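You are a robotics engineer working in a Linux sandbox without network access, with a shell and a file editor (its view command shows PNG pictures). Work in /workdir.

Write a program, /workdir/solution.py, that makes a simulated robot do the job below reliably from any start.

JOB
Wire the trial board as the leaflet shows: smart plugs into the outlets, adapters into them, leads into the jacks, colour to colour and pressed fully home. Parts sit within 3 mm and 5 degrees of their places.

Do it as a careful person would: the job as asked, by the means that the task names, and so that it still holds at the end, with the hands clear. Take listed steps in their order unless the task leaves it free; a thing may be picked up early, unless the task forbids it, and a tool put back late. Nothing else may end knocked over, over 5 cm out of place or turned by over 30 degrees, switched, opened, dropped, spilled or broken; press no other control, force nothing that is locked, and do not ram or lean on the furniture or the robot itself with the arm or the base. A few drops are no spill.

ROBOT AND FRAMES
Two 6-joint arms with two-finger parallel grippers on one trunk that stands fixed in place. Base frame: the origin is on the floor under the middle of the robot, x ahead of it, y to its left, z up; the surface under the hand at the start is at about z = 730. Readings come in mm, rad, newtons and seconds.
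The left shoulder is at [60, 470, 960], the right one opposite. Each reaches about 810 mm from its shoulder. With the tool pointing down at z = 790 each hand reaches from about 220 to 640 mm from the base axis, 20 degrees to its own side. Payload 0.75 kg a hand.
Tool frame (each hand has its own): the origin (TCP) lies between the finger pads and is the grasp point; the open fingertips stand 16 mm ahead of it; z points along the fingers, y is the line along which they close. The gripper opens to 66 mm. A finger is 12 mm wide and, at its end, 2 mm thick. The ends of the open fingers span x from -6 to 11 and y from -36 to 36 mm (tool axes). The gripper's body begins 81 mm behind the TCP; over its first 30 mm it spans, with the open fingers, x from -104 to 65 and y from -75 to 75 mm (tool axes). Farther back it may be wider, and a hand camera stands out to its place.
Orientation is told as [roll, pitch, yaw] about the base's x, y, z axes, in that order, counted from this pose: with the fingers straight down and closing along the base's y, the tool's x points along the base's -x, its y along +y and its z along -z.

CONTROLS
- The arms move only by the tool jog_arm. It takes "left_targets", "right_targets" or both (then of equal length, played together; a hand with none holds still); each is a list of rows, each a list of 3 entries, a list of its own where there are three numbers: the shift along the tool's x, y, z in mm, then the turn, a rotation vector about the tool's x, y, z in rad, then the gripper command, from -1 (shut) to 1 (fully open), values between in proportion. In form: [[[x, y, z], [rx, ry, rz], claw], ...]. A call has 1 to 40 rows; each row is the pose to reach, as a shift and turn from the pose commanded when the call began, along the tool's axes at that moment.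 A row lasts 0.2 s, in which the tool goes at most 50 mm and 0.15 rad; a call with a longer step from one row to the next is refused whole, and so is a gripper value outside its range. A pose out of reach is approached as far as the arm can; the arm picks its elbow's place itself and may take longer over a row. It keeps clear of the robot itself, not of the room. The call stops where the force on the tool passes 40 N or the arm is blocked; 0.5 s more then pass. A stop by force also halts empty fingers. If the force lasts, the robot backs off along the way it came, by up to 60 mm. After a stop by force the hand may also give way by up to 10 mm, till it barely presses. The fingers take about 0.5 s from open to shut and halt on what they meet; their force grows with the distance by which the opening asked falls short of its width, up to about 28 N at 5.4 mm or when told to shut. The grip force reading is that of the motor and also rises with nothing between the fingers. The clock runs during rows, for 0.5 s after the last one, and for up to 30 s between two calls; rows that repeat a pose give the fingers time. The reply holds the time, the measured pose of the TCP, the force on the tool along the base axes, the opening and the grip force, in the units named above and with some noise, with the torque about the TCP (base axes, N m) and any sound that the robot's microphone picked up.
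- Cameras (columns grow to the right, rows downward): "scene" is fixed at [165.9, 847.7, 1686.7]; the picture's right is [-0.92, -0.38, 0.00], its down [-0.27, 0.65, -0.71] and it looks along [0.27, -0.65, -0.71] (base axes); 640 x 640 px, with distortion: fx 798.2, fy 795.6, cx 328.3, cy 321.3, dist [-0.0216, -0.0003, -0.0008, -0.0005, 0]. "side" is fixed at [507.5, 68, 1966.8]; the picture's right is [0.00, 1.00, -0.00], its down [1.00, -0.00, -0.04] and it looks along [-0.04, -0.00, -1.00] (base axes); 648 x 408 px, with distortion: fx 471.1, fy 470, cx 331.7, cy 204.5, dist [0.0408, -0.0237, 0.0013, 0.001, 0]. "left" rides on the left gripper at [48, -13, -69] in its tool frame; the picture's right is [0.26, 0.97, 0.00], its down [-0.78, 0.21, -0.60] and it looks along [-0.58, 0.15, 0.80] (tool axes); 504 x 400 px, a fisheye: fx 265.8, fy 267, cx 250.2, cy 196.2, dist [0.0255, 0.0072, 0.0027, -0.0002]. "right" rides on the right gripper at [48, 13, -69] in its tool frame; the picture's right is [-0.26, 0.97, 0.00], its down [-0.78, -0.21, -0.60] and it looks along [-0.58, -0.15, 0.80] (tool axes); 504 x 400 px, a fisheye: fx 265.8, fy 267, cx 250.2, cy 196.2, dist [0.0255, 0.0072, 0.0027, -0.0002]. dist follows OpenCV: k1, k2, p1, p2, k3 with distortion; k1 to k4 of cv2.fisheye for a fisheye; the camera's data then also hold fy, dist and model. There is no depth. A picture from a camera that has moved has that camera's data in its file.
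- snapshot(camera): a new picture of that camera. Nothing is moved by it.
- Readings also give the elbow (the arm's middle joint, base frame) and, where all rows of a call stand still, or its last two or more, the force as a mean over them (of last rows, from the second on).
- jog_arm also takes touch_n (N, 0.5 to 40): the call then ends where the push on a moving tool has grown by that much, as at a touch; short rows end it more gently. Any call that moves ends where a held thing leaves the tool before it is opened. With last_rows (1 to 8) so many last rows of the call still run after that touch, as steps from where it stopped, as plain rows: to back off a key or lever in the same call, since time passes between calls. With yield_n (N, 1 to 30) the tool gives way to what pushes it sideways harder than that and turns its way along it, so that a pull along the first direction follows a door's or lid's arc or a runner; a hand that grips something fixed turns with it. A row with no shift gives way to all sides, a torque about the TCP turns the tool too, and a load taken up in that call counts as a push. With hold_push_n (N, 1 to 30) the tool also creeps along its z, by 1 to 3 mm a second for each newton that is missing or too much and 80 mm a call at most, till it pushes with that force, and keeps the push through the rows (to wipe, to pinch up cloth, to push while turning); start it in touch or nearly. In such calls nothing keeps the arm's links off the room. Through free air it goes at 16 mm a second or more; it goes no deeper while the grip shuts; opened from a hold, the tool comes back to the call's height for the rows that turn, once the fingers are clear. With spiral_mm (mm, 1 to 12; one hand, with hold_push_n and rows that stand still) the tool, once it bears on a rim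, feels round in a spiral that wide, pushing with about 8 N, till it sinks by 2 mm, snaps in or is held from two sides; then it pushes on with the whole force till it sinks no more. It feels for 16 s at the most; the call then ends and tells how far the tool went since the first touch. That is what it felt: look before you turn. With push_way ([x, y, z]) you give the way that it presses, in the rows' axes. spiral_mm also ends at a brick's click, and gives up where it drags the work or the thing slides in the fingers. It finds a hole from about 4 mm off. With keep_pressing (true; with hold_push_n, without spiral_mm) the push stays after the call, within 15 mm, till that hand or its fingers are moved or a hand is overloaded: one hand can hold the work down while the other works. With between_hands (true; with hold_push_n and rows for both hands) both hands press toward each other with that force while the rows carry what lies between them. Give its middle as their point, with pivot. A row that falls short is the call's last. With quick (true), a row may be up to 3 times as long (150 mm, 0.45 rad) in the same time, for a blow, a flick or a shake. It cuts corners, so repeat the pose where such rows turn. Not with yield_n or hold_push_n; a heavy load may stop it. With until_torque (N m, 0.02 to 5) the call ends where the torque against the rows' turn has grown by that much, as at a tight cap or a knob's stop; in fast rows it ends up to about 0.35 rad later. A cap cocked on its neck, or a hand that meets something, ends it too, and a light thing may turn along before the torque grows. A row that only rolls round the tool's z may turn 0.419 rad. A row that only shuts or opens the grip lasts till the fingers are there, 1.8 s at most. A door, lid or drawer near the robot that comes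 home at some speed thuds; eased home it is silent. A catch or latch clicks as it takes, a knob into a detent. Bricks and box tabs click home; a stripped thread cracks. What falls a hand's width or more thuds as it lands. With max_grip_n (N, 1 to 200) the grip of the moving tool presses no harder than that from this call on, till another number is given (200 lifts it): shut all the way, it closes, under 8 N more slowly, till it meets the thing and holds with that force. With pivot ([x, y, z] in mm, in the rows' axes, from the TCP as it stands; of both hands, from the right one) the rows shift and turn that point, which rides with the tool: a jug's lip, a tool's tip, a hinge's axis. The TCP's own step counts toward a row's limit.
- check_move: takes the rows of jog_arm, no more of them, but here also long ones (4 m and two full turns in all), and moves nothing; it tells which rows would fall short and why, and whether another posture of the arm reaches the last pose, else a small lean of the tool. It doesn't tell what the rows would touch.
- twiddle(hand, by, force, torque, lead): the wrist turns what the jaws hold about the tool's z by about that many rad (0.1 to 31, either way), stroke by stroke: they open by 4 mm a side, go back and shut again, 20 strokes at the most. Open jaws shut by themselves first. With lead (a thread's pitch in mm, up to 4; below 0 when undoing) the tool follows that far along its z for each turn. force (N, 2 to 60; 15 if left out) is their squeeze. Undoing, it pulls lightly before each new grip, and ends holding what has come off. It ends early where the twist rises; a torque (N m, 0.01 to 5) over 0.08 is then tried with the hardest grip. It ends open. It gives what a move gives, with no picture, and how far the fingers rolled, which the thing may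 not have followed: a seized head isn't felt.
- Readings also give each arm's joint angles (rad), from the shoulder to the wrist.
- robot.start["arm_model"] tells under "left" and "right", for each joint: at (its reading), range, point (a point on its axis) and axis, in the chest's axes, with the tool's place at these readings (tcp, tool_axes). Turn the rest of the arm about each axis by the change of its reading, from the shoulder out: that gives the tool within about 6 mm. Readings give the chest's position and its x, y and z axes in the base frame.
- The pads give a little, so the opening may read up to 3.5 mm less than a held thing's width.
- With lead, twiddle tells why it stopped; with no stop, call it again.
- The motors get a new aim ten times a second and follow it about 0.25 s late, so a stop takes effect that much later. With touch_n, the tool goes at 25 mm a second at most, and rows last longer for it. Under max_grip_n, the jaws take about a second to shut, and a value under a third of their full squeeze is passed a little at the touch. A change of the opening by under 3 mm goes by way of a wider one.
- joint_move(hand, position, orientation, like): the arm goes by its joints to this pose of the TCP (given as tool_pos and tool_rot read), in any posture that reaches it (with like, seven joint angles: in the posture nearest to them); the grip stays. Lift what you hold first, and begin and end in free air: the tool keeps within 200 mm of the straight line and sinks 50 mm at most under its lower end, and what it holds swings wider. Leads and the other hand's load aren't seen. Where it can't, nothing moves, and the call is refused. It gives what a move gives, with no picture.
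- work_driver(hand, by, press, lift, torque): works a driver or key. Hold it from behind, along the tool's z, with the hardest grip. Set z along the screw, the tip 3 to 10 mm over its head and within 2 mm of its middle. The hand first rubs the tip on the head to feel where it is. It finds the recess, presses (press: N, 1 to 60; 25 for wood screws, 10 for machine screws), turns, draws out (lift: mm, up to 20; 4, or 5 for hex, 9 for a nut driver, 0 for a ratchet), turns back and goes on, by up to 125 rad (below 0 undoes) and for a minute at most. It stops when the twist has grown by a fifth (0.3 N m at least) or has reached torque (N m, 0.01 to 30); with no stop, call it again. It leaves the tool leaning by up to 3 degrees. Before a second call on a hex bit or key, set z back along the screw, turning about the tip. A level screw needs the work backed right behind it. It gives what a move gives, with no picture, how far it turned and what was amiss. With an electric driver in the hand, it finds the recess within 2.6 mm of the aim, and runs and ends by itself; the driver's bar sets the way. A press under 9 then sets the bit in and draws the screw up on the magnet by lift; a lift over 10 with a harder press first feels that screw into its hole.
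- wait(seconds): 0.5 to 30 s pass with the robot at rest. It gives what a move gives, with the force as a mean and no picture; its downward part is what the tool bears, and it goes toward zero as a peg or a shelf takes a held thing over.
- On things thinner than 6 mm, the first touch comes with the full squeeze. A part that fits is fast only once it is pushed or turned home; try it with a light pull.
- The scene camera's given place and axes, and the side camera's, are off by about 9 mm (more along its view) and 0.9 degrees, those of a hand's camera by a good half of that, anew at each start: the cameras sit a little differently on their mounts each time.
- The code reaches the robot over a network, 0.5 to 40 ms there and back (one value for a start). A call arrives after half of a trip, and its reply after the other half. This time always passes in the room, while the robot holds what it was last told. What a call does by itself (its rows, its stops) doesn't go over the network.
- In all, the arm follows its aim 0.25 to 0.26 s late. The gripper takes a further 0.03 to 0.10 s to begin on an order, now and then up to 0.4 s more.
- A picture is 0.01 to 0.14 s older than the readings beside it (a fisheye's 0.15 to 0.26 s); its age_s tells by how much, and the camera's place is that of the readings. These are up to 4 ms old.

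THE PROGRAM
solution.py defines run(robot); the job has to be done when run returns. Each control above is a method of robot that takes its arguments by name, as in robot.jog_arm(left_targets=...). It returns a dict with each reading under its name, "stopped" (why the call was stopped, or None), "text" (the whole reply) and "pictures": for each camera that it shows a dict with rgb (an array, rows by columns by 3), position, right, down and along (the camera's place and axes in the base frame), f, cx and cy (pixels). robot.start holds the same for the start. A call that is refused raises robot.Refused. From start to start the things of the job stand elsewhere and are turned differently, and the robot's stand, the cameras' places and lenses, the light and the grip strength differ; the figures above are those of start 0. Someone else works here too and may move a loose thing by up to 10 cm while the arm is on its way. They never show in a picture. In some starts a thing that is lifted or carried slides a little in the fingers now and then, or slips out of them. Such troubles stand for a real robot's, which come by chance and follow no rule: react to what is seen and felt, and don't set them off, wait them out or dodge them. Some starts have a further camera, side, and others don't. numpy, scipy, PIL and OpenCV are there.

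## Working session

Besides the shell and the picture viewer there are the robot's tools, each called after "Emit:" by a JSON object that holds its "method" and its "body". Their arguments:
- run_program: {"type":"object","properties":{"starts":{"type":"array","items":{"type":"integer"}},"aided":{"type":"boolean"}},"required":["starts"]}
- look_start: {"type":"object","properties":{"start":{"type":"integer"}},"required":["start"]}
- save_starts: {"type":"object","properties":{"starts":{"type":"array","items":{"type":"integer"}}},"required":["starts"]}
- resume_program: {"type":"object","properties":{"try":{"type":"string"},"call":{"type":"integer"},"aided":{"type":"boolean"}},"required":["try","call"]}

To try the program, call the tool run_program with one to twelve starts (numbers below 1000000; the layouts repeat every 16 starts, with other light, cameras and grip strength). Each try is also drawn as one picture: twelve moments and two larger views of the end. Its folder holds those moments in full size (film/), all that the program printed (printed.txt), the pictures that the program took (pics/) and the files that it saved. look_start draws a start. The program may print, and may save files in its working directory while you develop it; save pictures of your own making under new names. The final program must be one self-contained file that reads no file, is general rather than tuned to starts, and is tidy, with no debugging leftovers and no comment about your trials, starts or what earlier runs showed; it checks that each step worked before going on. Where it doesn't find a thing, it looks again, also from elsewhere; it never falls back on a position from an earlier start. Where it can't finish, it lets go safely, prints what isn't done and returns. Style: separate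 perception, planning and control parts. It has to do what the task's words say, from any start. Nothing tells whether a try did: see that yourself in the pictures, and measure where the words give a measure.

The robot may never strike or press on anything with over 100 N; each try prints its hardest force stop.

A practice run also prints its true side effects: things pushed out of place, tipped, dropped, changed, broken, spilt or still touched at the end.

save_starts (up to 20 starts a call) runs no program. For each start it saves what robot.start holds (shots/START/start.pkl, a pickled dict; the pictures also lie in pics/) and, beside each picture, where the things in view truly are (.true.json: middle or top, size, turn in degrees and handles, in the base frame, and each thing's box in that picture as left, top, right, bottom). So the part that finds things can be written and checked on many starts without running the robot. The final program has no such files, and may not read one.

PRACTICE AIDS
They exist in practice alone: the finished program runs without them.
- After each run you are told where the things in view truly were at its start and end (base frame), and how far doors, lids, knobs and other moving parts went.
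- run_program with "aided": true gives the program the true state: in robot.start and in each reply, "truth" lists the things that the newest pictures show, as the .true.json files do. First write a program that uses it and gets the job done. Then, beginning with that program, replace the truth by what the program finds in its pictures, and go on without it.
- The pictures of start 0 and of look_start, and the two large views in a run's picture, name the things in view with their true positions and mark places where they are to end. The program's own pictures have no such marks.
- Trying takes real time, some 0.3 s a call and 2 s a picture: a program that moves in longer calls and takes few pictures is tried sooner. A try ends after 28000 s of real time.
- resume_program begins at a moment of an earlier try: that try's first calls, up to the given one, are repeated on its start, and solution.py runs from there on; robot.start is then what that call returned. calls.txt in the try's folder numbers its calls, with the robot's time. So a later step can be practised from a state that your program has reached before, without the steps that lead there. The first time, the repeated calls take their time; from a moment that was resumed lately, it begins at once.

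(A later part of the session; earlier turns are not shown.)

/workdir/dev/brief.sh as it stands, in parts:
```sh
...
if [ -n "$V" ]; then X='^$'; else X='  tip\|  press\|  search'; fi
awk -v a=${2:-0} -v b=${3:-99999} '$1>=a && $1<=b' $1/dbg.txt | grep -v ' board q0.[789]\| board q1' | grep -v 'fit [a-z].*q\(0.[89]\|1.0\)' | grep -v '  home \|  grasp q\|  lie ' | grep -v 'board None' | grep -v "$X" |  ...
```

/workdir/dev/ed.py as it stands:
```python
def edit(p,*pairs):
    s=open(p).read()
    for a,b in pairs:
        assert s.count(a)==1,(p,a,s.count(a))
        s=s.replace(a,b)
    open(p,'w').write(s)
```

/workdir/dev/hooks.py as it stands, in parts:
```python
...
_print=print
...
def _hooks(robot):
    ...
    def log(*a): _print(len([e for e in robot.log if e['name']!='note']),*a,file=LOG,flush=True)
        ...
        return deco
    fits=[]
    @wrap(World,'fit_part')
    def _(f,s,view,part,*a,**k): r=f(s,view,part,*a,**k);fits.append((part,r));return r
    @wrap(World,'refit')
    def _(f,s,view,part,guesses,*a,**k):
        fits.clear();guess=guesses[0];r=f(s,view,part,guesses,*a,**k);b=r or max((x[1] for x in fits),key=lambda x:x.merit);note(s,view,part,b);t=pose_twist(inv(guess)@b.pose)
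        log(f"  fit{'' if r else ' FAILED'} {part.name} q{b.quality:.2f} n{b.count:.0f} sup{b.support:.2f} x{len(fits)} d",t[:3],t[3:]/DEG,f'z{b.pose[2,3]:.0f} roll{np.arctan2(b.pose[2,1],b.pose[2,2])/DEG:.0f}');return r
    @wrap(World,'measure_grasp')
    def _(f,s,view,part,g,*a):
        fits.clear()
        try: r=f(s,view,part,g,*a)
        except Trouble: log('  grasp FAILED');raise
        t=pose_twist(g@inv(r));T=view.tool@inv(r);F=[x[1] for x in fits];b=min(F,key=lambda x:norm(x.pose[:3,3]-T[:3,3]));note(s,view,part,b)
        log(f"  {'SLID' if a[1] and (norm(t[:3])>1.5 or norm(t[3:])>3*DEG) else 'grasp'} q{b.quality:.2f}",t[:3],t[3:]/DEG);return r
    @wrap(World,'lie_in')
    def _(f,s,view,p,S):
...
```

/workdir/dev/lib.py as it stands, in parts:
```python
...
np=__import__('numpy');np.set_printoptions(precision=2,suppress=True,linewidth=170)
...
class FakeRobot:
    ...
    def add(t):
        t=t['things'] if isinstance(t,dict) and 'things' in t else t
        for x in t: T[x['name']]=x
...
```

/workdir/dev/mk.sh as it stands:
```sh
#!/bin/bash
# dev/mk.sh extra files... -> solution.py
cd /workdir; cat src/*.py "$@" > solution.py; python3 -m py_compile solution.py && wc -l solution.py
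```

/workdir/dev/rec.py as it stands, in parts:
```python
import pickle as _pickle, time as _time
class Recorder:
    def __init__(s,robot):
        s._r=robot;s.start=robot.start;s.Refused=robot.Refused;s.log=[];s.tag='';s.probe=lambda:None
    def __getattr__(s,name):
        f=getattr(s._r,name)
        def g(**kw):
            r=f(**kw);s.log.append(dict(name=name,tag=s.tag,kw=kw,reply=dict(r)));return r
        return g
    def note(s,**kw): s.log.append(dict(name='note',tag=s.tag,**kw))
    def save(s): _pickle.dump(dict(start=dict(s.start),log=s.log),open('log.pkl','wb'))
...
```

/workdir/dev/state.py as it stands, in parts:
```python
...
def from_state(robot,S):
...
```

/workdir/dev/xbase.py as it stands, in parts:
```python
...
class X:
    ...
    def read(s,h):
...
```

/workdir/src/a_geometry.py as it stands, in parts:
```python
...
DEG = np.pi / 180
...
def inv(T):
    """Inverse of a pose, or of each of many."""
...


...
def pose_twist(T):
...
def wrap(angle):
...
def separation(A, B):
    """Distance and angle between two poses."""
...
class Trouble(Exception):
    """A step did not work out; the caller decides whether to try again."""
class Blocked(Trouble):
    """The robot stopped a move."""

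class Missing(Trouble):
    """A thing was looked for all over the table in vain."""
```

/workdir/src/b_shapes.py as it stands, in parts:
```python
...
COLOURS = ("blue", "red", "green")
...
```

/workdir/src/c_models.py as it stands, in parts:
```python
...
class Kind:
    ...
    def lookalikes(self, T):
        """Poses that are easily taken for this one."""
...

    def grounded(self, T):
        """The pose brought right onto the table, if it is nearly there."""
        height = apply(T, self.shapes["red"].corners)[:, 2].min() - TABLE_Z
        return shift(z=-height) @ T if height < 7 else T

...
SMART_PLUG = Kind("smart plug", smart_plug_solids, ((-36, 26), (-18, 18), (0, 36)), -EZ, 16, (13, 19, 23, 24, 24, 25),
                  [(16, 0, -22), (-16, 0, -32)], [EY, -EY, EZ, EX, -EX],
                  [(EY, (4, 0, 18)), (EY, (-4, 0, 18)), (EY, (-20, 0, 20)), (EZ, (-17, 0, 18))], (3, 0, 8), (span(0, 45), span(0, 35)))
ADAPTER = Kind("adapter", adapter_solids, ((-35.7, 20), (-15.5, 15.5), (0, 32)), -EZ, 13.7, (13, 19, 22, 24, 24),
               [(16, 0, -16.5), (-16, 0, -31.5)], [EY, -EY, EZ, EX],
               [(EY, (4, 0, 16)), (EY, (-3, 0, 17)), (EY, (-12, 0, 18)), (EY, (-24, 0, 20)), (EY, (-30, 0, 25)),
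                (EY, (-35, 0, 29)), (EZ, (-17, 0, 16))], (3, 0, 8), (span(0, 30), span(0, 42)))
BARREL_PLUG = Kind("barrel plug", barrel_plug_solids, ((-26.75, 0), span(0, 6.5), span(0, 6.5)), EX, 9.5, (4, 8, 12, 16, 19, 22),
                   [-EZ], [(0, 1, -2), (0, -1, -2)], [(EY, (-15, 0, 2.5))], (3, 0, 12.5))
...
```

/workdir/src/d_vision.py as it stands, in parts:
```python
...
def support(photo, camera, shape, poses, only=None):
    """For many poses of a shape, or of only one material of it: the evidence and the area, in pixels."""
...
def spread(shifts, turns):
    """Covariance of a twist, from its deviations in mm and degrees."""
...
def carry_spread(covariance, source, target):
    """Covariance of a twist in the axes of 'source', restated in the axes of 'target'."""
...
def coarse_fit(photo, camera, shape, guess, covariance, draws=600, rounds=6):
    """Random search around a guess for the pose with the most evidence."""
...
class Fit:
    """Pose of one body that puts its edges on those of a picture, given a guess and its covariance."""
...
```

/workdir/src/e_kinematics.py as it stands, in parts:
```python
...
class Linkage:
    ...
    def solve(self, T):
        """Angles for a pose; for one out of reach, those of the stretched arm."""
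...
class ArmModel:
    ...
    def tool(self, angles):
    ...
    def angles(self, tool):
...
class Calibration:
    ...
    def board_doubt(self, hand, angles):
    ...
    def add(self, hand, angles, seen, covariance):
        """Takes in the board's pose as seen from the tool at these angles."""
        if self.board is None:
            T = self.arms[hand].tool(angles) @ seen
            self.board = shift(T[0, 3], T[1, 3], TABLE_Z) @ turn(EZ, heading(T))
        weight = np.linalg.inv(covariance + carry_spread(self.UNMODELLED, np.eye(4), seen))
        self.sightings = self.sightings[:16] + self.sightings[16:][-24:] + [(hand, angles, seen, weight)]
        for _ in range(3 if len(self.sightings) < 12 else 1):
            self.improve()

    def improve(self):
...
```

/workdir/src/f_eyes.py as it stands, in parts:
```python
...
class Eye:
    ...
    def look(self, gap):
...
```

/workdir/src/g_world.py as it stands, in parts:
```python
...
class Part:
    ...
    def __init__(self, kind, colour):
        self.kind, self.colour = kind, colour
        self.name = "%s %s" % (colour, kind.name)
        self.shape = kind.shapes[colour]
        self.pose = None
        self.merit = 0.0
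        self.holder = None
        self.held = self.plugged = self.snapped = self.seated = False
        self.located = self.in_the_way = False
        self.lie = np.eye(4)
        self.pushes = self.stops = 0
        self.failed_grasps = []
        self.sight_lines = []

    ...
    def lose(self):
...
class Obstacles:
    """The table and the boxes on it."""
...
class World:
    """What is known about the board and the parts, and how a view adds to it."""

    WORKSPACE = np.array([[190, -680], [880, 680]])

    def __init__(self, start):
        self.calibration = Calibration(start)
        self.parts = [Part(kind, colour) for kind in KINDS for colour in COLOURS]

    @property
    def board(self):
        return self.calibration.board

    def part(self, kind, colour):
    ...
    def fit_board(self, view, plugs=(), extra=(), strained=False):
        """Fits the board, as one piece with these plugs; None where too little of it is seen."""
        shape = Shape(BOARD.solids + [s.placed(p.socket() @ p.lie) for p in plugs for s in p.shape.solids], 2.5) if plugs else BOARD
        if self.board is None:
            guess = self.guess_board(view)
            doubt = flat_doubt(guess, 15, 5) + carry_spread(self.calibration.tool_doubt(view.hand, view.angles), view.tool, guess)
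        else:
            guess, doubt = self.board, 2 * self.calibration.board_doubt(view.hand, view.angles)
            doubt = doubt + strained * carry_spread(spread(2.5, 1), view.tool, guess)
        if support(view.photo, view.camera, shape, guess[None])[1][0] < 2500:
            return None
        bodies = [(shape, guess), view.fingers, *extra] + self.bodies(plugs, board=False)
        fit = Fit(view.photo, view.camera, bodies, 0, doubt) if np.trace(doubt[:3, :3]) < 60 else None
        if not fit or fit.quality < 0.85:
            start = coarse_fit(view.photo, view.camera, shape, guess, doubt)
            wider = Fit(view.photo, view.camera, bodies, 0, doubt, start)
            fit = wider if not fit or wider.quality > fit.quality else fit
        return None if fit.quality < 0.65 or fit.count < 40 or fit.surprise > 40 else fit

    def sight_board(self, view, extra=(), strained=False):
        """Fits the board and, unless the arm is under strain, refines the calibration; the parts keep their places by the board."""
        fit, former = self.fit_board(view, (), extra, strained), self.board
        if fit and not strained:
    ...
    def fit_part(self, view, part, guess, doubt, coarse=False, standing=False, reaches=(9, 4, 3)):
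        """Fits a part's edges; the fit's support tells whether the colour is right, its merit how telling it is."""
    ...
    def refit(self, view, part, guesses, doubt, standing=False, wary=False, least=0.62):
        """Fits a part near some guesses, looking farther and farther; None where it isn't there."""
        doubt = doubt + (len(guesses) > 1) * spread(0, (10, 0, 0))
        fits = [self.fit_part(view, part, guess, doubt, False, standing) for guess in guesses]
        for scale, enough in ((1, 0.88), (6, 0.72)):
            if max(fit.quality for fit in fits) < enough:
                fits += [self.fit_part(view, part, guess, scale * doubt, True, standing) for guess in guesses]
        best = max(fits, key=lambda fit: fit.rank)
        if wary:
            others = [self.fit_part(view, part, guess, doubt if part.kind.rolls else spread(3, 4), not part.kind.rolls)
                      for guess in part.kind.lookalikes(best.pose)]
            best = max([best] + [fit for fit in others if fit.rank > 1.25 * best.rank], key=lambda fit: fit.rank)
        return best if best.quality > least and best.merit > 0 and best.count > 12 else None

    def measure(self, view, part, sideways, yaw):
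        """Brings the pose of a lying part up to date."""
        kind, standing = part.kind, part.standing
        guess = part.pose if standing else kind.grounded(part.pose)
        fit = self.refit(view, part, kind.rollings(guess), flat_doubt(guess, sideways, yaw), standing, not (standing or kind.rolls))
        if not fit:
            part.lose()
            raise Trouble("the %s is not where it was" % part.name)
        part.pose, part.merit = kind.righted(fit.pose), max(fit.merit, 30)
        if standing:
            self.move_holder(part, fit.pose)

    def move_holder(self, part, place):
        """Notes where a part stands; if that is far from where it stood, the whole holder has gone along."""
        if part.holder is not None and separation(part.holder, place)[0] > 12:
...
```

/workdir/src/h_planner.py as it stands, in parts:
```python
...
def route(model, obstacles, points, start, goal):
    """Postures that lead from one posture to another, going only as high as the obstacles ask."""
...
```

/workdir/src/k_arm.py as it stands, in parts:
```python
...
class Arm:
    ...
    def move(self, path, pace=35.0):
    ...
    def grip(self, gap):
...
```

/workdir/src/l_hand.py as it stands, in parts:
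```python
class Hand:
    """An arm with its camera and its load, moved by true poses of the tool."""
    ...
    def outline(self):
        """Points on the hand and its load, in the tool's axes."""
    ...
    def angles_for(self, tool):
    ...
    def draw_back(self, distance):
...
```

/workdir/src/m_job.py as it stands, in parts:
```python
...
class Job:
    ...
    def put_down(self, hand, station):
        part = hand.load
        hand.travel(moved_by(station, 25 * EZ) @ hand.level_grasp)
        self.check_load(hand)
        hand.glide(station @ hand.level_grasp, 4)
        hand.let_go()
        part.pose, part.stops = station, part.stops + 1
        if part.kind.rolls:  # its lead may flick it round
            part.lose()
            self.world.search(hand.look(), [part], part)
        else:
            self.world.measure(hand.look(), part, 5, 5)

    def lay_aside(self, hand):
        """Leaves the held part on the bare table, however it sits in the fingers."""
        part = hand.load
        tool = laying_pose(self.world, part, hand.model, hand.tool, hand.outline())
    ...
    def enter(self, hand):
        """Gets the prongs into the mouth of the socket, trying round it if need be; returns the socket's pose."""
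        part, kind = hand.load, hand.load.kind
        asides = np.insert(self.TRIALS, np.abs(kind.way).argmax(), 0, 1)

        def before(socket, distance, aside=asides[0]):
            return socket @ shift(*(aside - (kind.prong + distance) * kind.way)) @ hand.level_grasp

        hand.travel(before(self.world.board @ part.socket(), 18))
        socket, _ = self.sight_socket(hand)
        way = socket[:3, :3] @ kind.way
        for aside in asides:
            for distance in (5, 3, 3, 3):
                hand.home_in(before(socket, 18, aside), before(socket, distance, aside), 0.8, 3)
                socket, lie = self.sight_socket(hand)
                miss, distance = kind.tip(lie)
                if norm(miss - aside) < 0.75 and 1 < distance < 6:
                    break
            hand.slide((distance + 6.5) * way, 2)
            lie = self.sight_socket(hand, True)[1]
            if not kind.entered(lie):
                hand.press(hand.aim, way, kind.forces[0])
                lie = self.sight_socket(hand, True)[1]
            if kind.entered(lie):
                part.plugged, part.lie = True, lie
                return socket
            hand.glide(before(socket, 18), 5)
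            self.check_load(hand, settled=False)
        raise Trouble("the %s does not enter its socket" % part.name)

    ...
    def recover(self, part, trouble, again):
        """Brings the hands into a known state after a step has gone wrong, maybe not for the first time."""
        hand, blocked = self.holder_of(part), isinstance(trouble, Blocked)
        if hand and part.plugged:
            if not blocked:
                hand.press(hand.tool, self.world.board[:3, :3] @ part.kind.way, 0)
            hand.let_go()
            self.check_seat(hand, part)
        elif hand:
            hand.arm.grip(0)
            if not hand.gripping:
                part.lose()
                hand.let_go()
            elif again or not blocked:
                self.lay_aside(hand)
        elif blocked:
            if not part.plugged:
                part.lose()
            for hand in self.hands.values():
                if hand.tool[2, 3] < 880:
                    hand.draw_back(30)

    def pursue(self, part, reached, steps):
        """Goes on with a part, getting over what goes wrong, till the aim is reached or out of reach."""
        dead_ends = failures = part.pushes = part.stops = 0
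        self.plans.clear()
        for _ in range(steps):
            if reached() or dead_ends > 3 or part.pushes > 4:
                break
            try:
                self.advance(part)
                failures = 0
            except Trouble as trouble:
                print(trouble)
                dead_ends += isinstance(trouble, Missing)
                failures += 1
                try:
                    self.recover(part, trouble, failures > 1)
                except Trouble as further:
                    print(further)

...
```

```bash
cd /workdir; cat > /tmp/e.py <<'E'
exec(open('/workdir/dev/ed.py').read())
edit('src/a_geometry.py',('''class Missing(Trouble):
    """A thing was looked for all over the table in vain."""''','''class DeadEnd(Trouble):
    """All the usual ways of doing a step were tried in vain."""'''))
edit('src/c_models.py',('''    def grounded(self, T):''','''    def stable(self, T):
        """Whether it would stay so on the bare table."""
        return max(rest[2, :3] @ T[2, :3] for rest in self.rests + self.falls + [np.eye(4)]) > np.cos(12 * DEG)

    def grounded(self, T):'''))
edit('src/e_kinematics.py',('''        weight = np.linalg.inv(covariance + carry_spread(self.UNMODELLED, np.eye(4), seen))
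        self.sightings = self.sightings[:16] + self.sightings[16:][-24:] + [(hand, angles, seen, weight)]
        for _ in range(3 if len(self.sightings) < 12 else 1):
            self.improve()
''','''        miss = pose_twist(inv(self.board) @ self.arms[hand].tool(angles) @ seen)
        upset = miss @ np.linalg.solve(self.board_doubt(hand, angles) + covariance, miss) > 40
        if upset:
            self.sightings = [(*old[:3], old[3] / (100 if old[0] == hand else 1)) for old in self.sightings]
        weight = np.linalg.inv(covariance + carry_spread(self.UNMODELLED, np.eye(4), seen))
        self.sightings = self.sightings[:16] + self.sightings[16:][-24:] + [(hand, angles, seen, weight)]
        for _ in range(3 if upset or len(self.sightings) < 12 else 1):
            self.improve()
'''),('''"""Takes in the board's pose as seen from the tool at these angles."""''','''"""Takes in the board's pose as seen from the tool at these angles; if it defies the older sightings, they fade."""'''))
edit('src/g_world.py',('''        self.merit = 0.0
        self.holder = None''','''        self.merit = self.margin = 0.0
        self.holder = None'''),('''        self.merit = 0.0
        self.sight_lines = []
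''','''        self.merit = self.margin = 0.0
        self.sight_lines = []
'''),('''            doubt = doubt + strained * carry_spread(spread(2.5, 1), view.tool, guess)
        if support(view.photo, view.camera, shape, guess[None])[1][0] < 2500:
            return None
        bodies = [(shape, guess), view.fingers, *extra] + self.bodies(plugs, board=False)
        fit = Fit(view.photo, view.camera, bodies, 0, doubt) if np.trace(doubt[:3, :3]) < 60 else None
        if not fit or fit.quality < 0.85:
            start = coarse_fit(view.photo, view.camera, shape, guess, doubt)
            wider = Fit(view.photo, view.camera, bodies, 0, doubt, start)
            fit = wider if not fit or wider.quality > fit.quality else fit
        return None if fit.quality < 0.65 or fit.count < 40 or fit.surprise > 40 else fit
''','''        if support(view.photo, view.camera, shape, guess[None])[1][0] < 2500:
            return None
        bodies = [(shape, guess), view.fingers, *extra] + self.bodies(plugs, board=False)
        for slack, least in ((strained * spread(2.5, 1), 0.65), (spread(7, 1.5), 0.78)):
            wide = doubt + carry_spread(slack, view.tool, guess)
            fits = [Fit(view.photo, view.camera, bodies, 0, wide)] if np.trace(wide[:3, :3]) < 60 else []
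            if not fits or fits[0].quality < 0.85:
                fits.append(Fit(view.photo, view.camera, bodies, 0, wide, coarse_fit(view.photo, view.camera, shape, guess, wide)))
            fit = max(fits, key=lambda fit: fit.quality)
            if fit.quality > least and fit.count > 40 and fit.surprise < 40:
                return fit
        return None
'''),('''        if wary:
            others = [self.fit_part(view, part, guess, doubt if part.kind.rolls else spread(3, 4), not part.kind.rolls)
                      for guess in part.kind.lookalikes(best.pose)]
            best = max([best] + [fit for fit in others if fit.rank > 1.25 * best.rank], key=lambda fit: fit.rank)
        return best if best.quality > least and best.merit > 0 and best.count > 12 else None
''','''        if wary:
            best = self.weigh_lookalikes(view, part, best, doubt if part.kind.rolls else spread(3, 4))
        return best if best.quality > least and best.merit > 0 and best.count > 12 else None

    def weigh_lookalikes(self, view, part, fit, doubt):
        """Sums up, view by view, how far a pose is ahead of its look-alikes; gives it up once it is clearly behind."""
        kind = part.kind

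        def score(fit):
            return np.log(max(fit.rank, 0.01)) + (not kind.rolls and kind.stable(fit.pose))

        rival = max((self.fit_part(view, part, guess, doubt, not kind.rolls) for guess in kind.lookalikes(fit.pose)), key=score)
        margin = score(fit) - score(rival) + part.margin
        part.margin = 0.0 if kind.rolls else min(abs(margin), self.CONVINCED)
        return fit if margin > -0.22 else rival
'''),('''    WORKSPACE = np.array([[190, -680], [880, 680]])
''','''    WORKSPACE = np.array([[190, -680], [880, 680]])
    CONVINCED = 1.5  # the most that a pose's margin over its look-alikes counts for
'''),('''        if standing:
            self.move_holder(part, fit.pose)

    def move_holder''','''        if standing:
            part.margin = self.CONVINCED
            self.move_holder(part, fit.pose)

    def move_holder'''))
s=open('src/m_job.py').read().replace('Missing','DeadEnd');open('src/m_job.py','w').write(s)
edit('src/m_job.py',('''            self.world.measure(hand.look(), part, 5, 5)
''','''            self.world.measure(hand.look(), part, 5, 5)
            if separation(part.pose, station)[1] > 25 * DEG:
                part.lose()
                raise Trouble("the %s has toppled" % part.name)
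'''),('''        raise Trouble("the %s does not enter its socket" % part.name)''','''        part.failed_grasps.append((hand.name, hand.level_grasp))
        raise DeadEnd("the %s does not enter its socket" % part.name)'''),
('''                dead_ends += isinstance(trouble, DeadEnd)
                failures += 1
''','''                failures += 1
                dead_ends += isinstance(trouble, DeadEnd) or failures > 3
'''),('''        elif blocked:
            if not part.plugged:
                part.lose()
            for hand in self.hands.values():
                if hand.tool[2, 3] < 880:
                    hand.draw_back(30)
''','''        else:
            if (blocked or again) and not part.plugged:
                part.lose()
            for hand in self.hands.values():
                if blocked and hand.tool[2, 3] < 880:
                    hand.draw_back(30)
'''))
E
python3 /tmp/e.py; grep -n Missing src/*.py dev/hooks.py
cat > dev/drops.py <<'E'


_run=run
class _Budget(BaseException): pass
def run(robot):
    rng=np.random.default_rng(int(abs(np.sum(robot.start['left_tool_pos'])+np.sum(robot.start['right_force']))*1000))
    robot=Recorder(robot);_hooks(robot)
    todo={}
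    for kind,n in DROPS:
        for c in rng.permutation(COLOURS)[:n]: todo["%s %s"%(c,kind.name)]=int(rng.integers(1,3))
    log('DROPS',todo)
    travel=Hand.travel
    def tr(s,tool,pace=35.):
        if len([e for e in robot.log if e['name']!='note'])>BUDGET: raise _Budget()
        if s.load and s.load.name in todo and separation(s.tool,tool)[0]>50:
            todo[s.load.name]-=1
            if todo[s.load.name]==0:
                path=[s.arm.aim]+route(s.model,Obstacles(s.world,leads=True),s.outline(),s.arm.aim,s.angles_for(tool))
                fine=np.concatenate([np.linspace(a,b,int(np.abs(b-a).max()/.05)+2)[1:] for a,b in zip(path,path[1:])])
                s.arm.move(list(fine[:max(1,int(len(fine)*rng.uniform(.25,.9)))]),pace)
                log('DROP',s.load.name,s.tool[:3,3]);s.arm.grip(s.width+14);s.arm.grip(0)
                raise Blocked('dropped')
        travel(s,tool,pace)
    Hand.travel=tr
    try: _run(robot)
    except _Budget: _print('out of budget')
    finally: robot.save()
E
cat > dev/drop.sh <<'E'
#!/bin/bash
# dev/drop.sh nS nA nB budget
cd /workdir; printf "\nDROPS=((SMART_PLUG,$1),(ADAPTER,$2),(BARREL_PLUG,$3));BUDGET=$4\n" > /tmp/cfg.py; dev/mk.sh dev/rec.py dev/state.py dev/hooks.py /tmp/cfg.py dev/drops.py
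E
chmod +x dev/drop.sh
python3 - <<'E'
exec(open('/workdir/dev/ed.py').read())
edit('/workdir/dev/hooks.py',('''    @wrap(World,'measure_grasp')''','''    @wrap(World,'weigh_lookalikes')
    def _(f,s,view,part,fit,*a):
        n=len(fits);m=part.margin;r=f(s,view,part,fit,*a)
        if not part.kind.rolls: log('  alikes'+' FLIP'*(r is not fit),f'{m:.1f}>{part.margin:.1f}',' '.join(f"{x.quality:.2f}{'' if part.kind.stable(x.pose) else 'u'}" for x in [fit]+[y[1] for y in fits[n:]]))
        return r
    @wrap(Calibration,'add')
    def _(f,s,*a):
        w=s.sightings[:];f(s,*a)
        if any(x[3] is not y[3] for x,y in zip(w[:16],s.sightings)): log('UPSET',a[0])
    @wrap(World,'measure_grasp')'''))
E
sed -i "s/grep -v '  home /grep -v '  alikes [0-9]\\\\|  home /" dev/brief.sh; cat dev/brief.sh | tail -1 | cut -c1-220
cat > dev/q3.py <<'E'
exec(open('/workdir/dev/lib.py').read());exec(open('/workdir/dev/state.py').read())
class R: pass
def job(n): return from_state(R(),pickle.load(open(f'runs/018_start33/ckpt_{n}.pkl','rb')))
C=job(263).world.calibration;new=job(387).world.calibration.sightings[-7:]
for h,a,s,w in new:
    before=(inv(C.board)@C.arms[h].tool(a)@s)[:3,3];w0=C.sightings[0][3][0,0]
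    C.add(h,a,s,np.linalg.inv(w)-carry_spread(C.UNMODELLED,np.eye(4),s))
    T=C.arms[h].tool(a);print(h,'tool miss after',(C.board@inv(s))[:3,3]-T[:3,3],'upset' if C.sightings[0][3][0,0]!=w0 else '')
E
timeout 100 python3 dev/q3.py 2>&1 | tail
```

```text
awk -v a=${2:-0} -v b=${3:-99999} '$1>=a && $1<=b' $1/dbg.txt | grep -v ' board q0.[789]\| board q1' | grep -v 'fit [a-z].*q\(0.[89]\|1.0\)' | grep -v '  alikes [0-9]\|  home \|  grasp q\|  lie ' | grep -v 'board None' |
left tool miss after [-0.42  0.03 -0.33] upset
left tool miss after [-0.12  0.55 -0.64] 
left tool miss after [-0.39  0.46 -0.26] 
left tool miss after [-0.06  0.33 -0.65] 
left tool miss after [-0.26  0.44 -0.1 ] 
left tool miss after [ 0.46 -0.13  0.46] 
left tool miss after [-0.56  0.    1.26] 
```

```bash
cd /workdir; dev/drop.sh 1 2 1 760; rm -rf bak/src_019; cp -r src bak/src_019
```

```text
2427 solution.py
```

Emit:
{"method": "run_program", "body": {"starts": [100,101,102,103,104,105,106,107,108,109,110,113], "aided": true}}

```text
start 100: the program ran to its end; ended at 1281 s after 765 calls; force stops 1, the hardest at 40 N; side effects: rig start plug is still touched; picture: runs/019_start100/film.png
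truly, at the start (base frame, mm): green smart plug middle [611.0, -352.0, 762.0], turned -60.0 degrees; red smart plug middle [647.0, -412.0, 762.0], turned -60.0 degrees; blue smart plug middle [576.0, -291.0, 762.0], turned -60.0 degrees; green adapter middle [626.0, 337.0, 760.0], turned -97.0 degrees; red adapter middle [616.0, 253.0, 760.0], turned -97.0 degrees; blue adapter middle [605.0, 168.0, 760.0], turned -97.0 degrees; green barrel plug middle [345.0, 372.0, 736.0], turned -97.0 degrees; red barrel plug middle [335.0, 287.0, 736.0], turned -97.0 degrees; blue barrel plug middle [324.0, 203.0, 736.0], turned -97.0 degrees; blue adapter lead middle [458.0, 186.0, 735.0]; smart plug holder middle [616.0, -349.0, 740.0], turned -60.0 degrees
truly, at the end (base frame, mm): green smart plug middle [500.0, 95.0, 781.0], turned -90.0 degrees; red smart plug middle [500.0, 30.0, 781.0], turned -90.0 degrees; blue smart plug middle [500.0, -35.0, 781.0], turned -90.0 degrees; green adapter middle [493.0, 95.0, 818.0], turned -90.0 degrees; red adapter middle [492.0, 30.0, 816.0], turned -90.0 degrees; blue adapter middle [492.0, -35.0, 816.0], turned -90.0 degrees; green barrel plug middle [401.0, 215.0, 758.0], turned -109.0 degrees; red barrel plug middle [486.0, -194.0, 772.0], turned 90.0 degrees; blue barrel plug middle [486.0, -94.0, 772.0], turned -90.0 degrees; green adapter lead middle [473.0, 139.0, 780.0]; adapter holder middle [627.0, 251.0, 740.0], turned -97.0 degrees; blue adapter lead middle [420.0, -61.0, 770.0]; red adapter lead middle [420.0, -89.0, 775.0]; smart plug holder middle [615.0, -349.0, 740.0], turned -60.0 degrees
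out of budget

start 101: the program ran to its end; ended at 803 s after 532 calls; force stops 0; side effects: none; picture: runs/019_start101/film.png
truly, at the start (base frame, mm): green smart plug middle [406.0, -350.0, 762.0], turned -82.0 degrees; red smart plug middle [416.0, -420.0, 762.0], turned -82.0 degrees; blue smart plug middle [397.0, -281.0, 762.0], turned -82.0 degrees; green adapter middle [662.0, 344.0, 760.0], turned -94.0 degrees; red adapter middle [656.0, 259.0, 760.0], turned -94.0 degrees; blue adapter middle [650.0, 174.0, 760.0], turned -94.0 degrees; green barrel plug middle [379.0, 363.0, 736.0], turned -94.0 degrees; red barrel plug middle [373.0, 278.0, 736.0], turned -94.0 degrees; blue barrel plug middle [368.0, 193.0, 736.0], turned -94.0 degrees; smart plug holder middle [411.0, -350.0, 740.0], turned -82.0 degrees
truly, at the end (base frame, mm): green smart plug middle [207.0, -25.0, 761.0], turned -83.0 degrees; red smart plug middle [500.0, 30.0, 781.0], turned -90.0 degrees; blue smart plug middle [500.0, -35.0, 781.0], turned -90.0 degrees; green adapter middle [662.0, 344.0, 760.0], turned -94.0 degrees; red adapter middle [656.0, 259.0, 760.0], turned -94.0 degrees; blue adapter middle [650.0, 174.0, 760.0], turned -94.0 degrees; green barrel plug middle [379.0, 363.0, 736.0], turned -94.0 degrees; red barrel plug middle [373.0, 278.0, 736.0], turned -94.0 degrees; blue barrel plug middle [368.0, 193.0, 736.0], turned -94.0 degrees; smart plug holder middle [411.0, -350.0, 740.0], turned -82.0 degrees; green adapter lead middle [513.0, 353.0, 735.0]; red adapter lead middle [507.0, 269.0, 735.0]; blue adapter lead middle [502.0, 184.0, 735.0]; adapter holder middle [668.0, 258.0, 740.0], turned -94.0 degrees
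Not done: green smart plug, blue adapter, red adapter, green adapter, blue barrel plug, red barrel plug, green barrel plug

start 102: the program ran to its end; ended at 1228 s after 766 calls; force stops 0; side effects: none; picture: runs/019_start102/film.png
truly, at the start (base frame, mm): green smart plug middle [588.0, -373.0, 762.0], turned -72.0 degrees; red smart plug middle [610.0, -439.0, 762.0], turned -72.0 degrees; blue smart plug middle [566.0, -306.0, 762.0], turned -72.0 degrees; green adapter middle [651.0, 334.0, 760.0], turned -101.0 degrees; red adapter middle [634.0, 250.0, 760.0], turned -101.0 degrees; blue adapter middle [618.0, 167.0, 760.0], turned -101.0 degrees; green barrel plug middle [373.0, 389.0, 736.0], turned -101.0 degrees; red barrel plug middle [357.0, 305.0, 736.0], turned -101.0 degrees; blue barrel plug middle [340.0, 222.0, 736.0], turned -101.0 degrees; blue adapter lead middle [472.0, 195.0, 735.0]; red adapter lead middle [488.0, 279.0, 735.0]; green adapter lead middle [505.0, 362.0, 735.0]; adapter holder middle [647.0, 248.0, 740.0], turned -101.0 degrees; smart plug holder middle [593.0, -371.0, 740.0], turned -72.0 degrees
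truly, at the end (base frame, mm): green smart plug middle [500.0, 95.0, 781.0], turned -90.0 degrees; red smart plug middle [500.0, 30.0, 781.0], turned -90.0 degrees; blue smart plug middle [500.0, -35.0, 781.0], turned -90.0 degrees; green adapter middle [493.0, 95.0, 817.0], turned -90.0 degrees; red adapter middle [492.0, 30.0, 816.0], turned -90.0 degrees; blue adapter middle [492.0, -35.0, 816.0], turned -90.0 degrees; green barrel plug middle [339.0, -44.0, 736.0], turned -23.0 degrees; red barrel plug middle [486.0, -194.0, 772.0], turned 89.0 degrees; blue barrel plug middle [486.0, -94.0, 772.0], turned 89.0 degrees; blue adapter lead middle [418.0, -57.0, 757.0]; red adapter lead middle [426.0, -88.0, 771.0]; green adapter lead middle [416.0, 75.0, 774.0]; smart plug holder middle [590.0, -372.0, 740.0], turned -74.0 degrees; adapter holder middle [647.0, 248.0, 740.0], turned -101.0 degrees
out of budget

start 103: the program ran to its end; ended at 927 s after 544 calls; force stops 2, the hardest at 40 N; side effects: none; picture: runs/019_start103/film.png
truly, at the start (base frame, mm): green smart plug middle [372.0, -369.0, 762.0], turned -104.0 degrees; red smart plug middle [355.0, -437.0, 762.0], turned -104.0 degrees; blue smart plug middle [388.0, -300.0, 762.0], turned -104.0 degrees; green adapter middle [670.0, 450.0, 760.0], turned -68.0 degrees; red adapter middle [702.0, 371.0, 760.0], turned -68.0 degrees; blue adapter middle [735.0, 293.0, 760.0], turned -68.0 degrees; green barrel plug middle [408.0, 342.0, 736.0], turned -68.0 degrees; red barrel plug middle [441.0, 263.0, 736.0], turned -68.0 degrees; blue barrel plug middle [473.0, 185.0, 736.0], turned -68.0 degrees; blue adapter lead middle [598.0, 236.0, 735.0]; red adapter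 lead middle [565.0, 314.0, 735.0]; green adapter lead middle [533.0, 393.0, 735.0]; smart plug holder middle [377.0, -370.0, 740.0], turned -104.0 degrees; leaflet middle [731.0, -190.0, 863.0], turned -105.0 degrees
truly, at the end (base frame, mm): green smart plug middle [500.0, 95.0, 781.0], turned -90.0 degrees; red smart plug middle [500.0, 30.0, 781.0], turned -90.0 degrees; blue smart plug middle [500.0, -35.0, 781.0], turned -90.0 degrees; green adapter middle [492.0, 95.0, 816.0], turned -90.0 degrees; red adapter middle [492.0, 30.0, 816.0], turned -90.0 degrees; blue adapter middle [492.0, -35.0, 816.0], turned -90.0 degrees; green barrel plug middle [486.0, -144.0, 772.0], turned -90.0 degrees; red barrel plug middle [486.0, -194.0, 772.0], turned -90.0 degrees; blue barrel plug middle [486.0, -94.0, 772.0], turned -90.0 degrees; smart plug holder middle [377.0, -370.0, 740.0], turned -104.0 degrees; red adapter lead middle [424.0, -78.0, 771.0]; blue adapter lead middle [420.0, -63.0, 765.0]
Done: all nine plugs are seated.

start 104: the program ran to its end; ended at 1053 s after 640 calls; force stops 1, the hardest at 40 N; side effects: none; picture: runs/019_start104/film.png
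truly, at the start (base frame, mm): green smart plug middle [386.0, -395.0, 762.0], turned -113.0 degrees; red smart plug middle [359.0, -460.0, 762.0], turned -113.0 degrees; blue smart plug middle [413.0, -331.0, 762.0], turned -113.0 degrees; green adapter middle [748.0, 368.0, 760.0], turned -96.0 degrees; red adapter middle [738.0, 283.0, 760.0], turned -96.0 degrees; blue adapter middle [729.0, 199.0, 760.0], turned -96.0 degrees; green barrel plug middle [466.0, 399.0, 736.0], turned -96.0 degrees; red barrel plug middle [457.0, 315.0, 736.0], turned -96.0 degrees; blue barrel plug middle [447.0, 230.0, 736.0], turned -96.0 degrees; smart plug holder middle [391.0, -397.0, 740.0], turned -113.0 degrees; leaflet middle [808.0, -162.0, 863.0], turned -102.0 degrees
truly, at the end (base frame, mm): green smart plug middle [500.0, 95.0, 781.0], turned -90.0 degrees; red smart plug middle [500.0, 30.0, 781.0], turned -90.0 degrees; blue smart plug middle [500.0, -35.0, 781.0], turned -90.0 degrees; green adapter middle [492.0, 95.0, 816.0], turned -90.0 degrees; red adapter middle [492.0, 30.0, 816.0], turned -90.0 degrees; blue adapter middle [492.0, -35.0, 816.0], turned -90.0 degrees; green barrel plug middle [486.0, -144.0, 772.0], turned 90.0 degrees; red barrel plug middle [486.0, -194.0, 772.0], turned 89.0 degrees; blue barrel plug middle [486.0, -94.0, 772.0], turned 90.0 degrees; smart plug holder middle [391.0, -397.0, 740.0], turned -113.0 degrees; red adapter lead middle [427.0, -88.0, 770.0]; blue adapter lead middle [418.0, -55.0, 758.0]
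Done: all nine plugs are seated.

start 105: the program ran to its end; ended at 1010 s after 610 calls; force stops 0; side effects: none; picture: runs/019_start105/film.png
truly, at the start (base frame, mm): green smart plug middle [446.0, -362.0, 762.0], turned -59.0 degrees; red smart plug middle [482.0, -422.0, 762.0], turned -59.0 degrees; blue smart plug middle [410.0, -302.0, 762.0], turned -59.0 degrees; green adapter middle [647.0, 259.0, 760.0], turned -94.0 degrees; red adapter middle [641.0, 175.0, 760.0], turned -94.0 degrees; blue adapter middle [636.0, 90.0, 760.0], turned -94.0 degrees; green barrel plug middle [364.0, 278.0, 736.0], turned -94.0 degrees; red barrel plug middle [359.0, 193.0, 736.0], turned -94.0 degrees; blue barrel plug middle [353.0, 108.0, 736.0], turned -94.0 degrees
truly, at the end (base frame, mm): green smart plug middle [500.0, 95.0, 781.0], turned -90.0 degrees; red smart plug middle [500.0, 30.0, 781.0], turned -90.0 degrees; blue smart plug middle [500.0, -35.0, 781.0], turned -90.0 degrees; green adapter middle [492.0, 95.0, 816.0], turned -90.0 degrees; red adapter middle [492.0, 30.0, 816.0], turned -90.0 degrees; blue adapter middle [493.0, -35.0, 818.0], turned -90.0 degrees; green barrel plug middle [486.0, -144.0, 773.0], turned 90.0 degrees; red barrel plug middle [486.0, -194.0, 772.0], turned 90.0 degrees; blue barrel plug middle [486.0, -94.0, 772.0], turned 90.0 degrees; smart plug holder middle [449.0, -360.0, 740.0], turned -60.0 degrees; red adapter lead middle [414.0, -81.0, 760.0]; blue adapter lead middle [427.0, -73.0, 772.0]
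Done: all nine plugs are seated.

start 106: the program ran to its end; ended at 1314 s after 764 calls; force stops 0; side effects: none; picture: runs/019_start106/film.png
truly, at the start (base frame, mm): green smart plug middle [549.0, -341.0, 762.0], turned -127.0 degrees; red smart plug middle [507.0, -397.0, 762.0], turned -127.0 degrees; blue smart plug middle [592.0, -286.0, 762.0], turned -127.0 degrees; green adapter middle [596.0, 350.0, 760.0], turned -72.0 degrees; red adapter middle [622.0, 269.0, 760.0], turned -72.0 degrees; blue adapter middle [648.0, 188.0, 760.0], turned -72.0 degrees; green barrel plug middle [326.0, 263.0, 736.0], turned -72.0 degrees; red barrel plug middle [352.0, 182.0, 736.0], turned -72.0 degrees; blue barrel plug middle [378.0, 102.0, 736.0], turned -72.0 degrees; smart plug holder middle [553.0, -344.0, 740.0], turned -127.0 degrees
truly, at the end (base frame, mm): green smart plug middle [500.0, 95.0, 781.0], turned -90.0 degrees; red smart plug middle [500.0, 30.0, 781.0], turned -90.0 degrees; blue smart plug middle [500.0, -35.0, 781.0], turned -90.0 degrees; green adapter middle [492.0, 95.0, 816.0], turned -90.0 degrees; red adapter middle [492.0, 30.0, 816.0], turned -90.0 degrees; blue adapter middle [492.0, -35.0, 816.0], turned -90.0 degrees; green barrel plug middle [331.0, 255.0, 736.0], turned 31.0 degrees; red barrel plug middle [275.0, -17.0, 736.0], turned -40.0 degrees; blue barrel plug middle [296.0, -200.0, 736.0], turned -39.0 degrees; blue adapter lead middle [381.0, -101.0, 761.0]; red adapter lead middle [379.0, 21.0, 754.0]; smart plug holder middle [553.0, -344.0, 740.0], turned -127.0 degrees; green adapter lead middle [408.0, 151.0, 759.0]; adapter holder middle [634.0, 273.0, 740.0], turned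 -72.0 degrees
out of budget

start 107: the program ran to its end; ended at 1080 s after 633 calls; force stops 0; side effects: none; picture: runs/019_start107/film.png
truly, at the start (base frame, mm): green smart plug middle [640.0, -360.0, 762.0], turned -73.0 degrees; red smart plug middle [660.0, -427.0, 762.0], turned -73.0 degrees; blue smart plug middle [620.0, -293.0, 762.0], turned -73.0 degrees; green adapter middle [614.0, 403.0, 760.0], turned -75.0 degrees; red adapter middle [636.0, 321.0, 760.0], turned -75.0 degrees; blue adapter middle [659.0, 239.0, 760.0], turned -75.0 degrees; green barrel plug middle [341.0, 328.0, 736.0], turned -75.0 degrees; red barrel plug middle [363.0, 246.0, 736.0], turned -75.0 degrees; blue barrel plug middle [386.0, 164.0, 736.0], turned -75.0 degrees; blue adapter lead middle [515.0, 199.0, 735.0]; red adapter lead middle [493.0, 281.0, 735.0]; green adapter lead middle [470.0, 363.0, 735.0]; smart plug holder middle [645.0, -359.0, 740.0], turned -73.0 degrees
truly, at the end (base frame, mm): green smart plug middle [500.0, 95.0, 781.0], turned -90.0 degrees; red smart plug middle [500.0, 30.0, 781.0], turned -90.0 degrees; blue smart plug middle [500.0, -35.0, 781.0], turned -90.0 degrees; green adapter middle [492.0, 95.0, 816.0], turned -90.0 degrees; red adapter middle [492.0, 30.0, 816.0], turned -90.0 degrees; blue adapter middle [492.0, -35.0, 816.0], turned -90.0 degrees; green barrel plug middle [485.0, -144.0, 771.0], turned -84.0 degrees; red barrel plug middle [486.0, -194.0, 772.0], turned -90.0 degrees; blue barrel plug middle [486.0, -94.0, 772.0], turned -90.0 degrees; smart plug holder middle [645.0, -358.0, 740.0], turned -73.0 degrees; adapter holder middle [648.0, 324.0, 740.0], turned -75.0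 degrees; red adapter lead middle [427.0, -82.0, 771.0]; blue adapter lead middle [435.0, -61.0, 759.0]
Done: all nine plugs are seated.

start 108: the program ran to its end; ended at 1586 s after 714 calls; force stops 0; side effects: none; picture: runs/019_start108/film.png
truly, at the start (base frame, mm): green smart plug middle [386.0, -303.0, 762.0], turned -54.0 degrees; red smart plug middle [427.0, -359.0, 762.0], turned -54.0 degrees; blue smart plug middle [344.0, -246.0, 762.0], turned -54.0 degrees; green adapter middle [587.0, 359.0, 760.0], turned -84.0 degrees; red adapter middle [595.0, 275.0, 760.0], turned -84.0 degrees; blue adapter middle [603.0, 190.0, 760.0], turned -84.0 degrees; green barrel plug middle [305.0, 332.0, 736.0], turned -84.0 degrees; red barrel plug middle [313.0, 247.0, 736.0], turned -84.0 degrees; blue barrel plug middle [322.0, 162.0, 736.0], turned -84.0 degrees; red adapter lead middle [447.0, 260.0, 735.0]; blue adapter lead middle [455.0, 175.0, 735.0]; green adapter lead middle [439.0, 344.0, 735.0]; smart plug holder middle [390.0, -300.0, 740.0], turned -54.0 degrees; adapter holder middle [608.0, 276.0, 740.0], turned -84.0 degrees
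truly, at the end (base frame, mm): green smart plug middle [500.0, 95.0, 781.0], turned -90.0 degrees; red smart plug middle [500.0, 30.0, 781.0], turned -90.0 degrees; blue smart plug middle [500.0, -35.0, 781.0], turned -90.0 degrees; green adapter middle [278.0, 127.0, 745.0], turned 148.0 degrees; red adapter middle [492.0, 31.0, 816.0], turned -90.0 degrees; blue adapter middle [492.0, -35.0, 816.0], turned -90.0 degrees; green barrel plug middle [235.0, 326.0, 736.0], turned -166.0 degrees; red barrel plug middle [301.0, -20.0, 736.0], turned -11.0 degrees; blue barrel plug middle [303.0, -110.0, 736.0], turned -14.0 degrees; smart plug holder middle [390.0, -300.0, 740.0], turned -54.0 degrees; green adapter lead middle [250.0, 209.0, 738.0]; adapter holder middle [526.0, 269.0, 740.0], turned -90.0 degrees
Not done: green adapter, blue barrel plug, red barrel plug, green barrel plug

start 109: the program ran to its end; ended at 446 s after 215 calls; force stops 0; side effects: none; picture: runs/019_start109/film.png
truly, at the start (base frame, mm): green smart plug middle [470.0, -373.0, 762.0], turned -97.0 degrees; red smart plug middle [462.0, -443.0, 762.0], turned -97.0 degrees; blue smart plug middle [479.0, -304.0, 762.0], turned -97.0 degrees; green adapter middle [675.0, 436.0, 760.0], turned -84.0 degrees; red adapter middle [684.0, 351.0, 760.0], turned -84.0 degrees; blue adapter middle [693.0, 267.0, 760.0], turned -84.0 degrees; green barrel plug middle [393.0, 405.0, 736.0], turned -84.0 degrees; red barrel plug middle [402.0, 321.0, 736.0], turned -84.0 degrees; blue barrel plug middle [411.0, 236.0, 736.0], turned -84.0 degrees; blue adapter lead middle [545.0, 250.0, 735.0]; red adapter lead middle [536.0, 335.0, 735.0]; green adapter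 lead middle [527.0, 419.0, 735.0]; adapter holder middle [696.0, 352.0, 740.0], turned -84.0 degrees; smart plug holder middle [475.0, -374.0, 740.0], turned -97.0 degrees
truly, at the end (base frame, mm): green smart plug middle [500.0, 95.0, 781.0], turned -90.0 degrees; red smart plug middle [500.0, 30.0, 781.0], turned -90.0 degrees; blue smart plug middle [515.0, -250.0, 753.0], turned -91.0 degrees; green adapter middle [675.0, 436.0, 760.0], turned -84.0 degrees; red adapter middle [684.0, 351.0, 760.0], turned -84.0 degrees; blue adapter middle [693.0, 267.0, 760.0], turned -84.0 degrees; green barrel plug middle [393.0, 405.0, 736.0], turned -84.0 degrees; red barrel plug middle [402.0, 321.0, 736.0], turned -84.0 degrees; blue barrel plug middle [411.0, 236.0, 736.0], turned -84.0 degrees; smart plug holder middle [476.0, -374.0, 740.0], turned -97.0 degrees; green adapter lead middle [527.0, 419.0, 735.0]; red adapter lead middle [536.0, 335.0, 735.0]; blue adapter lead middle [545.0, 250.0, 735.0]; adapter holder middle [696.0, 352.0, 740.0], turned -84.0 degrees
Not done: blue smart plug, blue adapter, red adapter, green adapter, blue barrel plug, red barrel plug, green barrel plug

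start 110: the program ran to its end; ended at 880 s after 583 calls; force stops 7, the hardest at 40 N; side effects: none; picture: runs/019_start110/film.png
truly, at the start (base frame, mm): green smart plug middle [559.0, -352.0, 762.0], turned -123.0 degrees; red smart plug middle [521.0, -411.0, 762.0], turned -123.0 degrees; blue smart plug middle [597.0, -294.0, 762.0], turned -123.0 degrees; green adapter middle [644.0, 384.0, 760.0], turned -95.0 degrees; red adapter middle [638.0, 299.0, 760.0], turned -95.0 degrees; blue adapter middle [631.0, 215.0, 760.0], turned -95.0 degrees; green barrel plug middle [362.0, 406.0, 736.0], turned -95.0 degrees; red barrel plug middle [355.0, 322.0, 736.0], turned -95.0 degrees; blue barrel plug middle [348.0, 237.0, 736.0], turned -95.0 degrees; blue adapter lead middle [482.0, 226.0, 735.0]; red adapter lead middle [489.0, 311.0, 735.0]; green adapter lead middle [496.0, 395.0, 735.0]; smart plug holder middle [563.0, -355.0, 740.0], turned -123.0 degrees; adapter holder middle [650.0, 298.0, 740.0], turned -95.0 degrees
truly, at the end (base frame, mm): green smart plug middle [500.0, 95.0, 781.0], turned -89.0 degrees; red smart plug middle [500.0, 30.0, 781.0], turned -90.0 degrees; blue smart plug middle [500.0, -35.0, 781.0], turned -90.0 degrees; green adapter middle [493.0, 95.0, 818.0], turned -90.0 degrees; red adapter middle [492.0, 30.0, 816.0], turned -90.0 degrees; blue adapter middle [492.0, -34.0, 816.0], turned -90.0 degrees; green barrel plug middle [394.0, 210.0, 736.0], turned -113.0 degrees; red barrel plug middle [269.0, -25.0, 736.0], turned -15.0 degrees; blue barrel plug middle [296.0, -200.0, 736.0], turned -11.0 degrees; smart plug holder middle [563.0, -355.0, 740.0], turned -123.0 degrees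; green adapter lead middle [474.0, 142.0, 775.0]; blue adapter lead middle [368.0, -88.0, 751.0]; adapter holder middle [650.0, 298.0, 740.0], turned -95.0 degrees
Not done: green adapter, blue barrel plug, red barrel plug, green barrel plug

start 113: the program ran to its end; ended at 1219 s after 766 calls; force stops 0; side effects: rig start plug is still touched; picture: runs/019_start113/film.png
truly, at the start (base frame, mm): green smart plug middle [597.0, -281.0, 762.0], turned -59.0 degrees; red smart plug middle [634.0, -341.0, 762.0], turned -59.0 degrees; blue smart plug middle [561.0, -222.0, 762.0], turned -59.0 degrees; green adapter middle [661.0, 411.0, 760.0], turned -90.0 degrees; red adapter middle [660.0, 326.0, 760.0], turned -90.0 degrees; blue adapter middle [660.0, 241.0, 760.0], turned -90.0 degrees; green barrel plug middle [377.0, 412.0, 736.0], turned -90.0 degrees; red barrel plug middle [377.0, 327.0, 736.0], turned -90.0 degrees; blue barrel plug middle [377.0, 242.0, 736.0], turned -90.0 degrees; red adapter lead middle [510.0, 327.0, 736.0]; blue adapter lead middle [531.0, 288.0, 736.0]; green adapter lead middle [512.0, 411.0, 735.0]; adapter holder middle [673.0, 326.0, 740.0], turned -90.0 degrees
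truly, at the end (base frame, mm): green smart plug middle [500.0, 195.0, 781.0], turned -90.0 degrees; red smart plug middle [500.0, 130.0, 781.0], turned -90.0 degrees; blue smart plug middle [500.0, 65.0, 781.0], turned -90.0 degrees; green adapter middle [492.0, 195.0, 816.0], turned -90.0 degrees; red adapter middle [492.0, 130.0, 816.0], turned -90.0 degrees; blue adapter middle [492.0, 66.0, 816.0], turned -90.0 degrees; green barrel plug middle [305.0, -40.0, 761.0], turned -20.0 degrees; red barrel plug middle [486.0, -94.0, 772.0], turned -91.0 degrees; blue barrel plug middle [486.0, 6.0, 772.0], turned 91.0 degrees; blue adapter lead middle [395.0, 28.0, 756.0]; red adapter lead middle [431.0, 28.0, 765.0]; green adapter lead middle [380.0, 100.0, 763.0]; smart plug holder middle [600.0, -280.0, 740.0], turned -58.0 degrees; adapter holder middle [673.0, 326.0, 740.0], turned -90.0 degrees
out of budget
```

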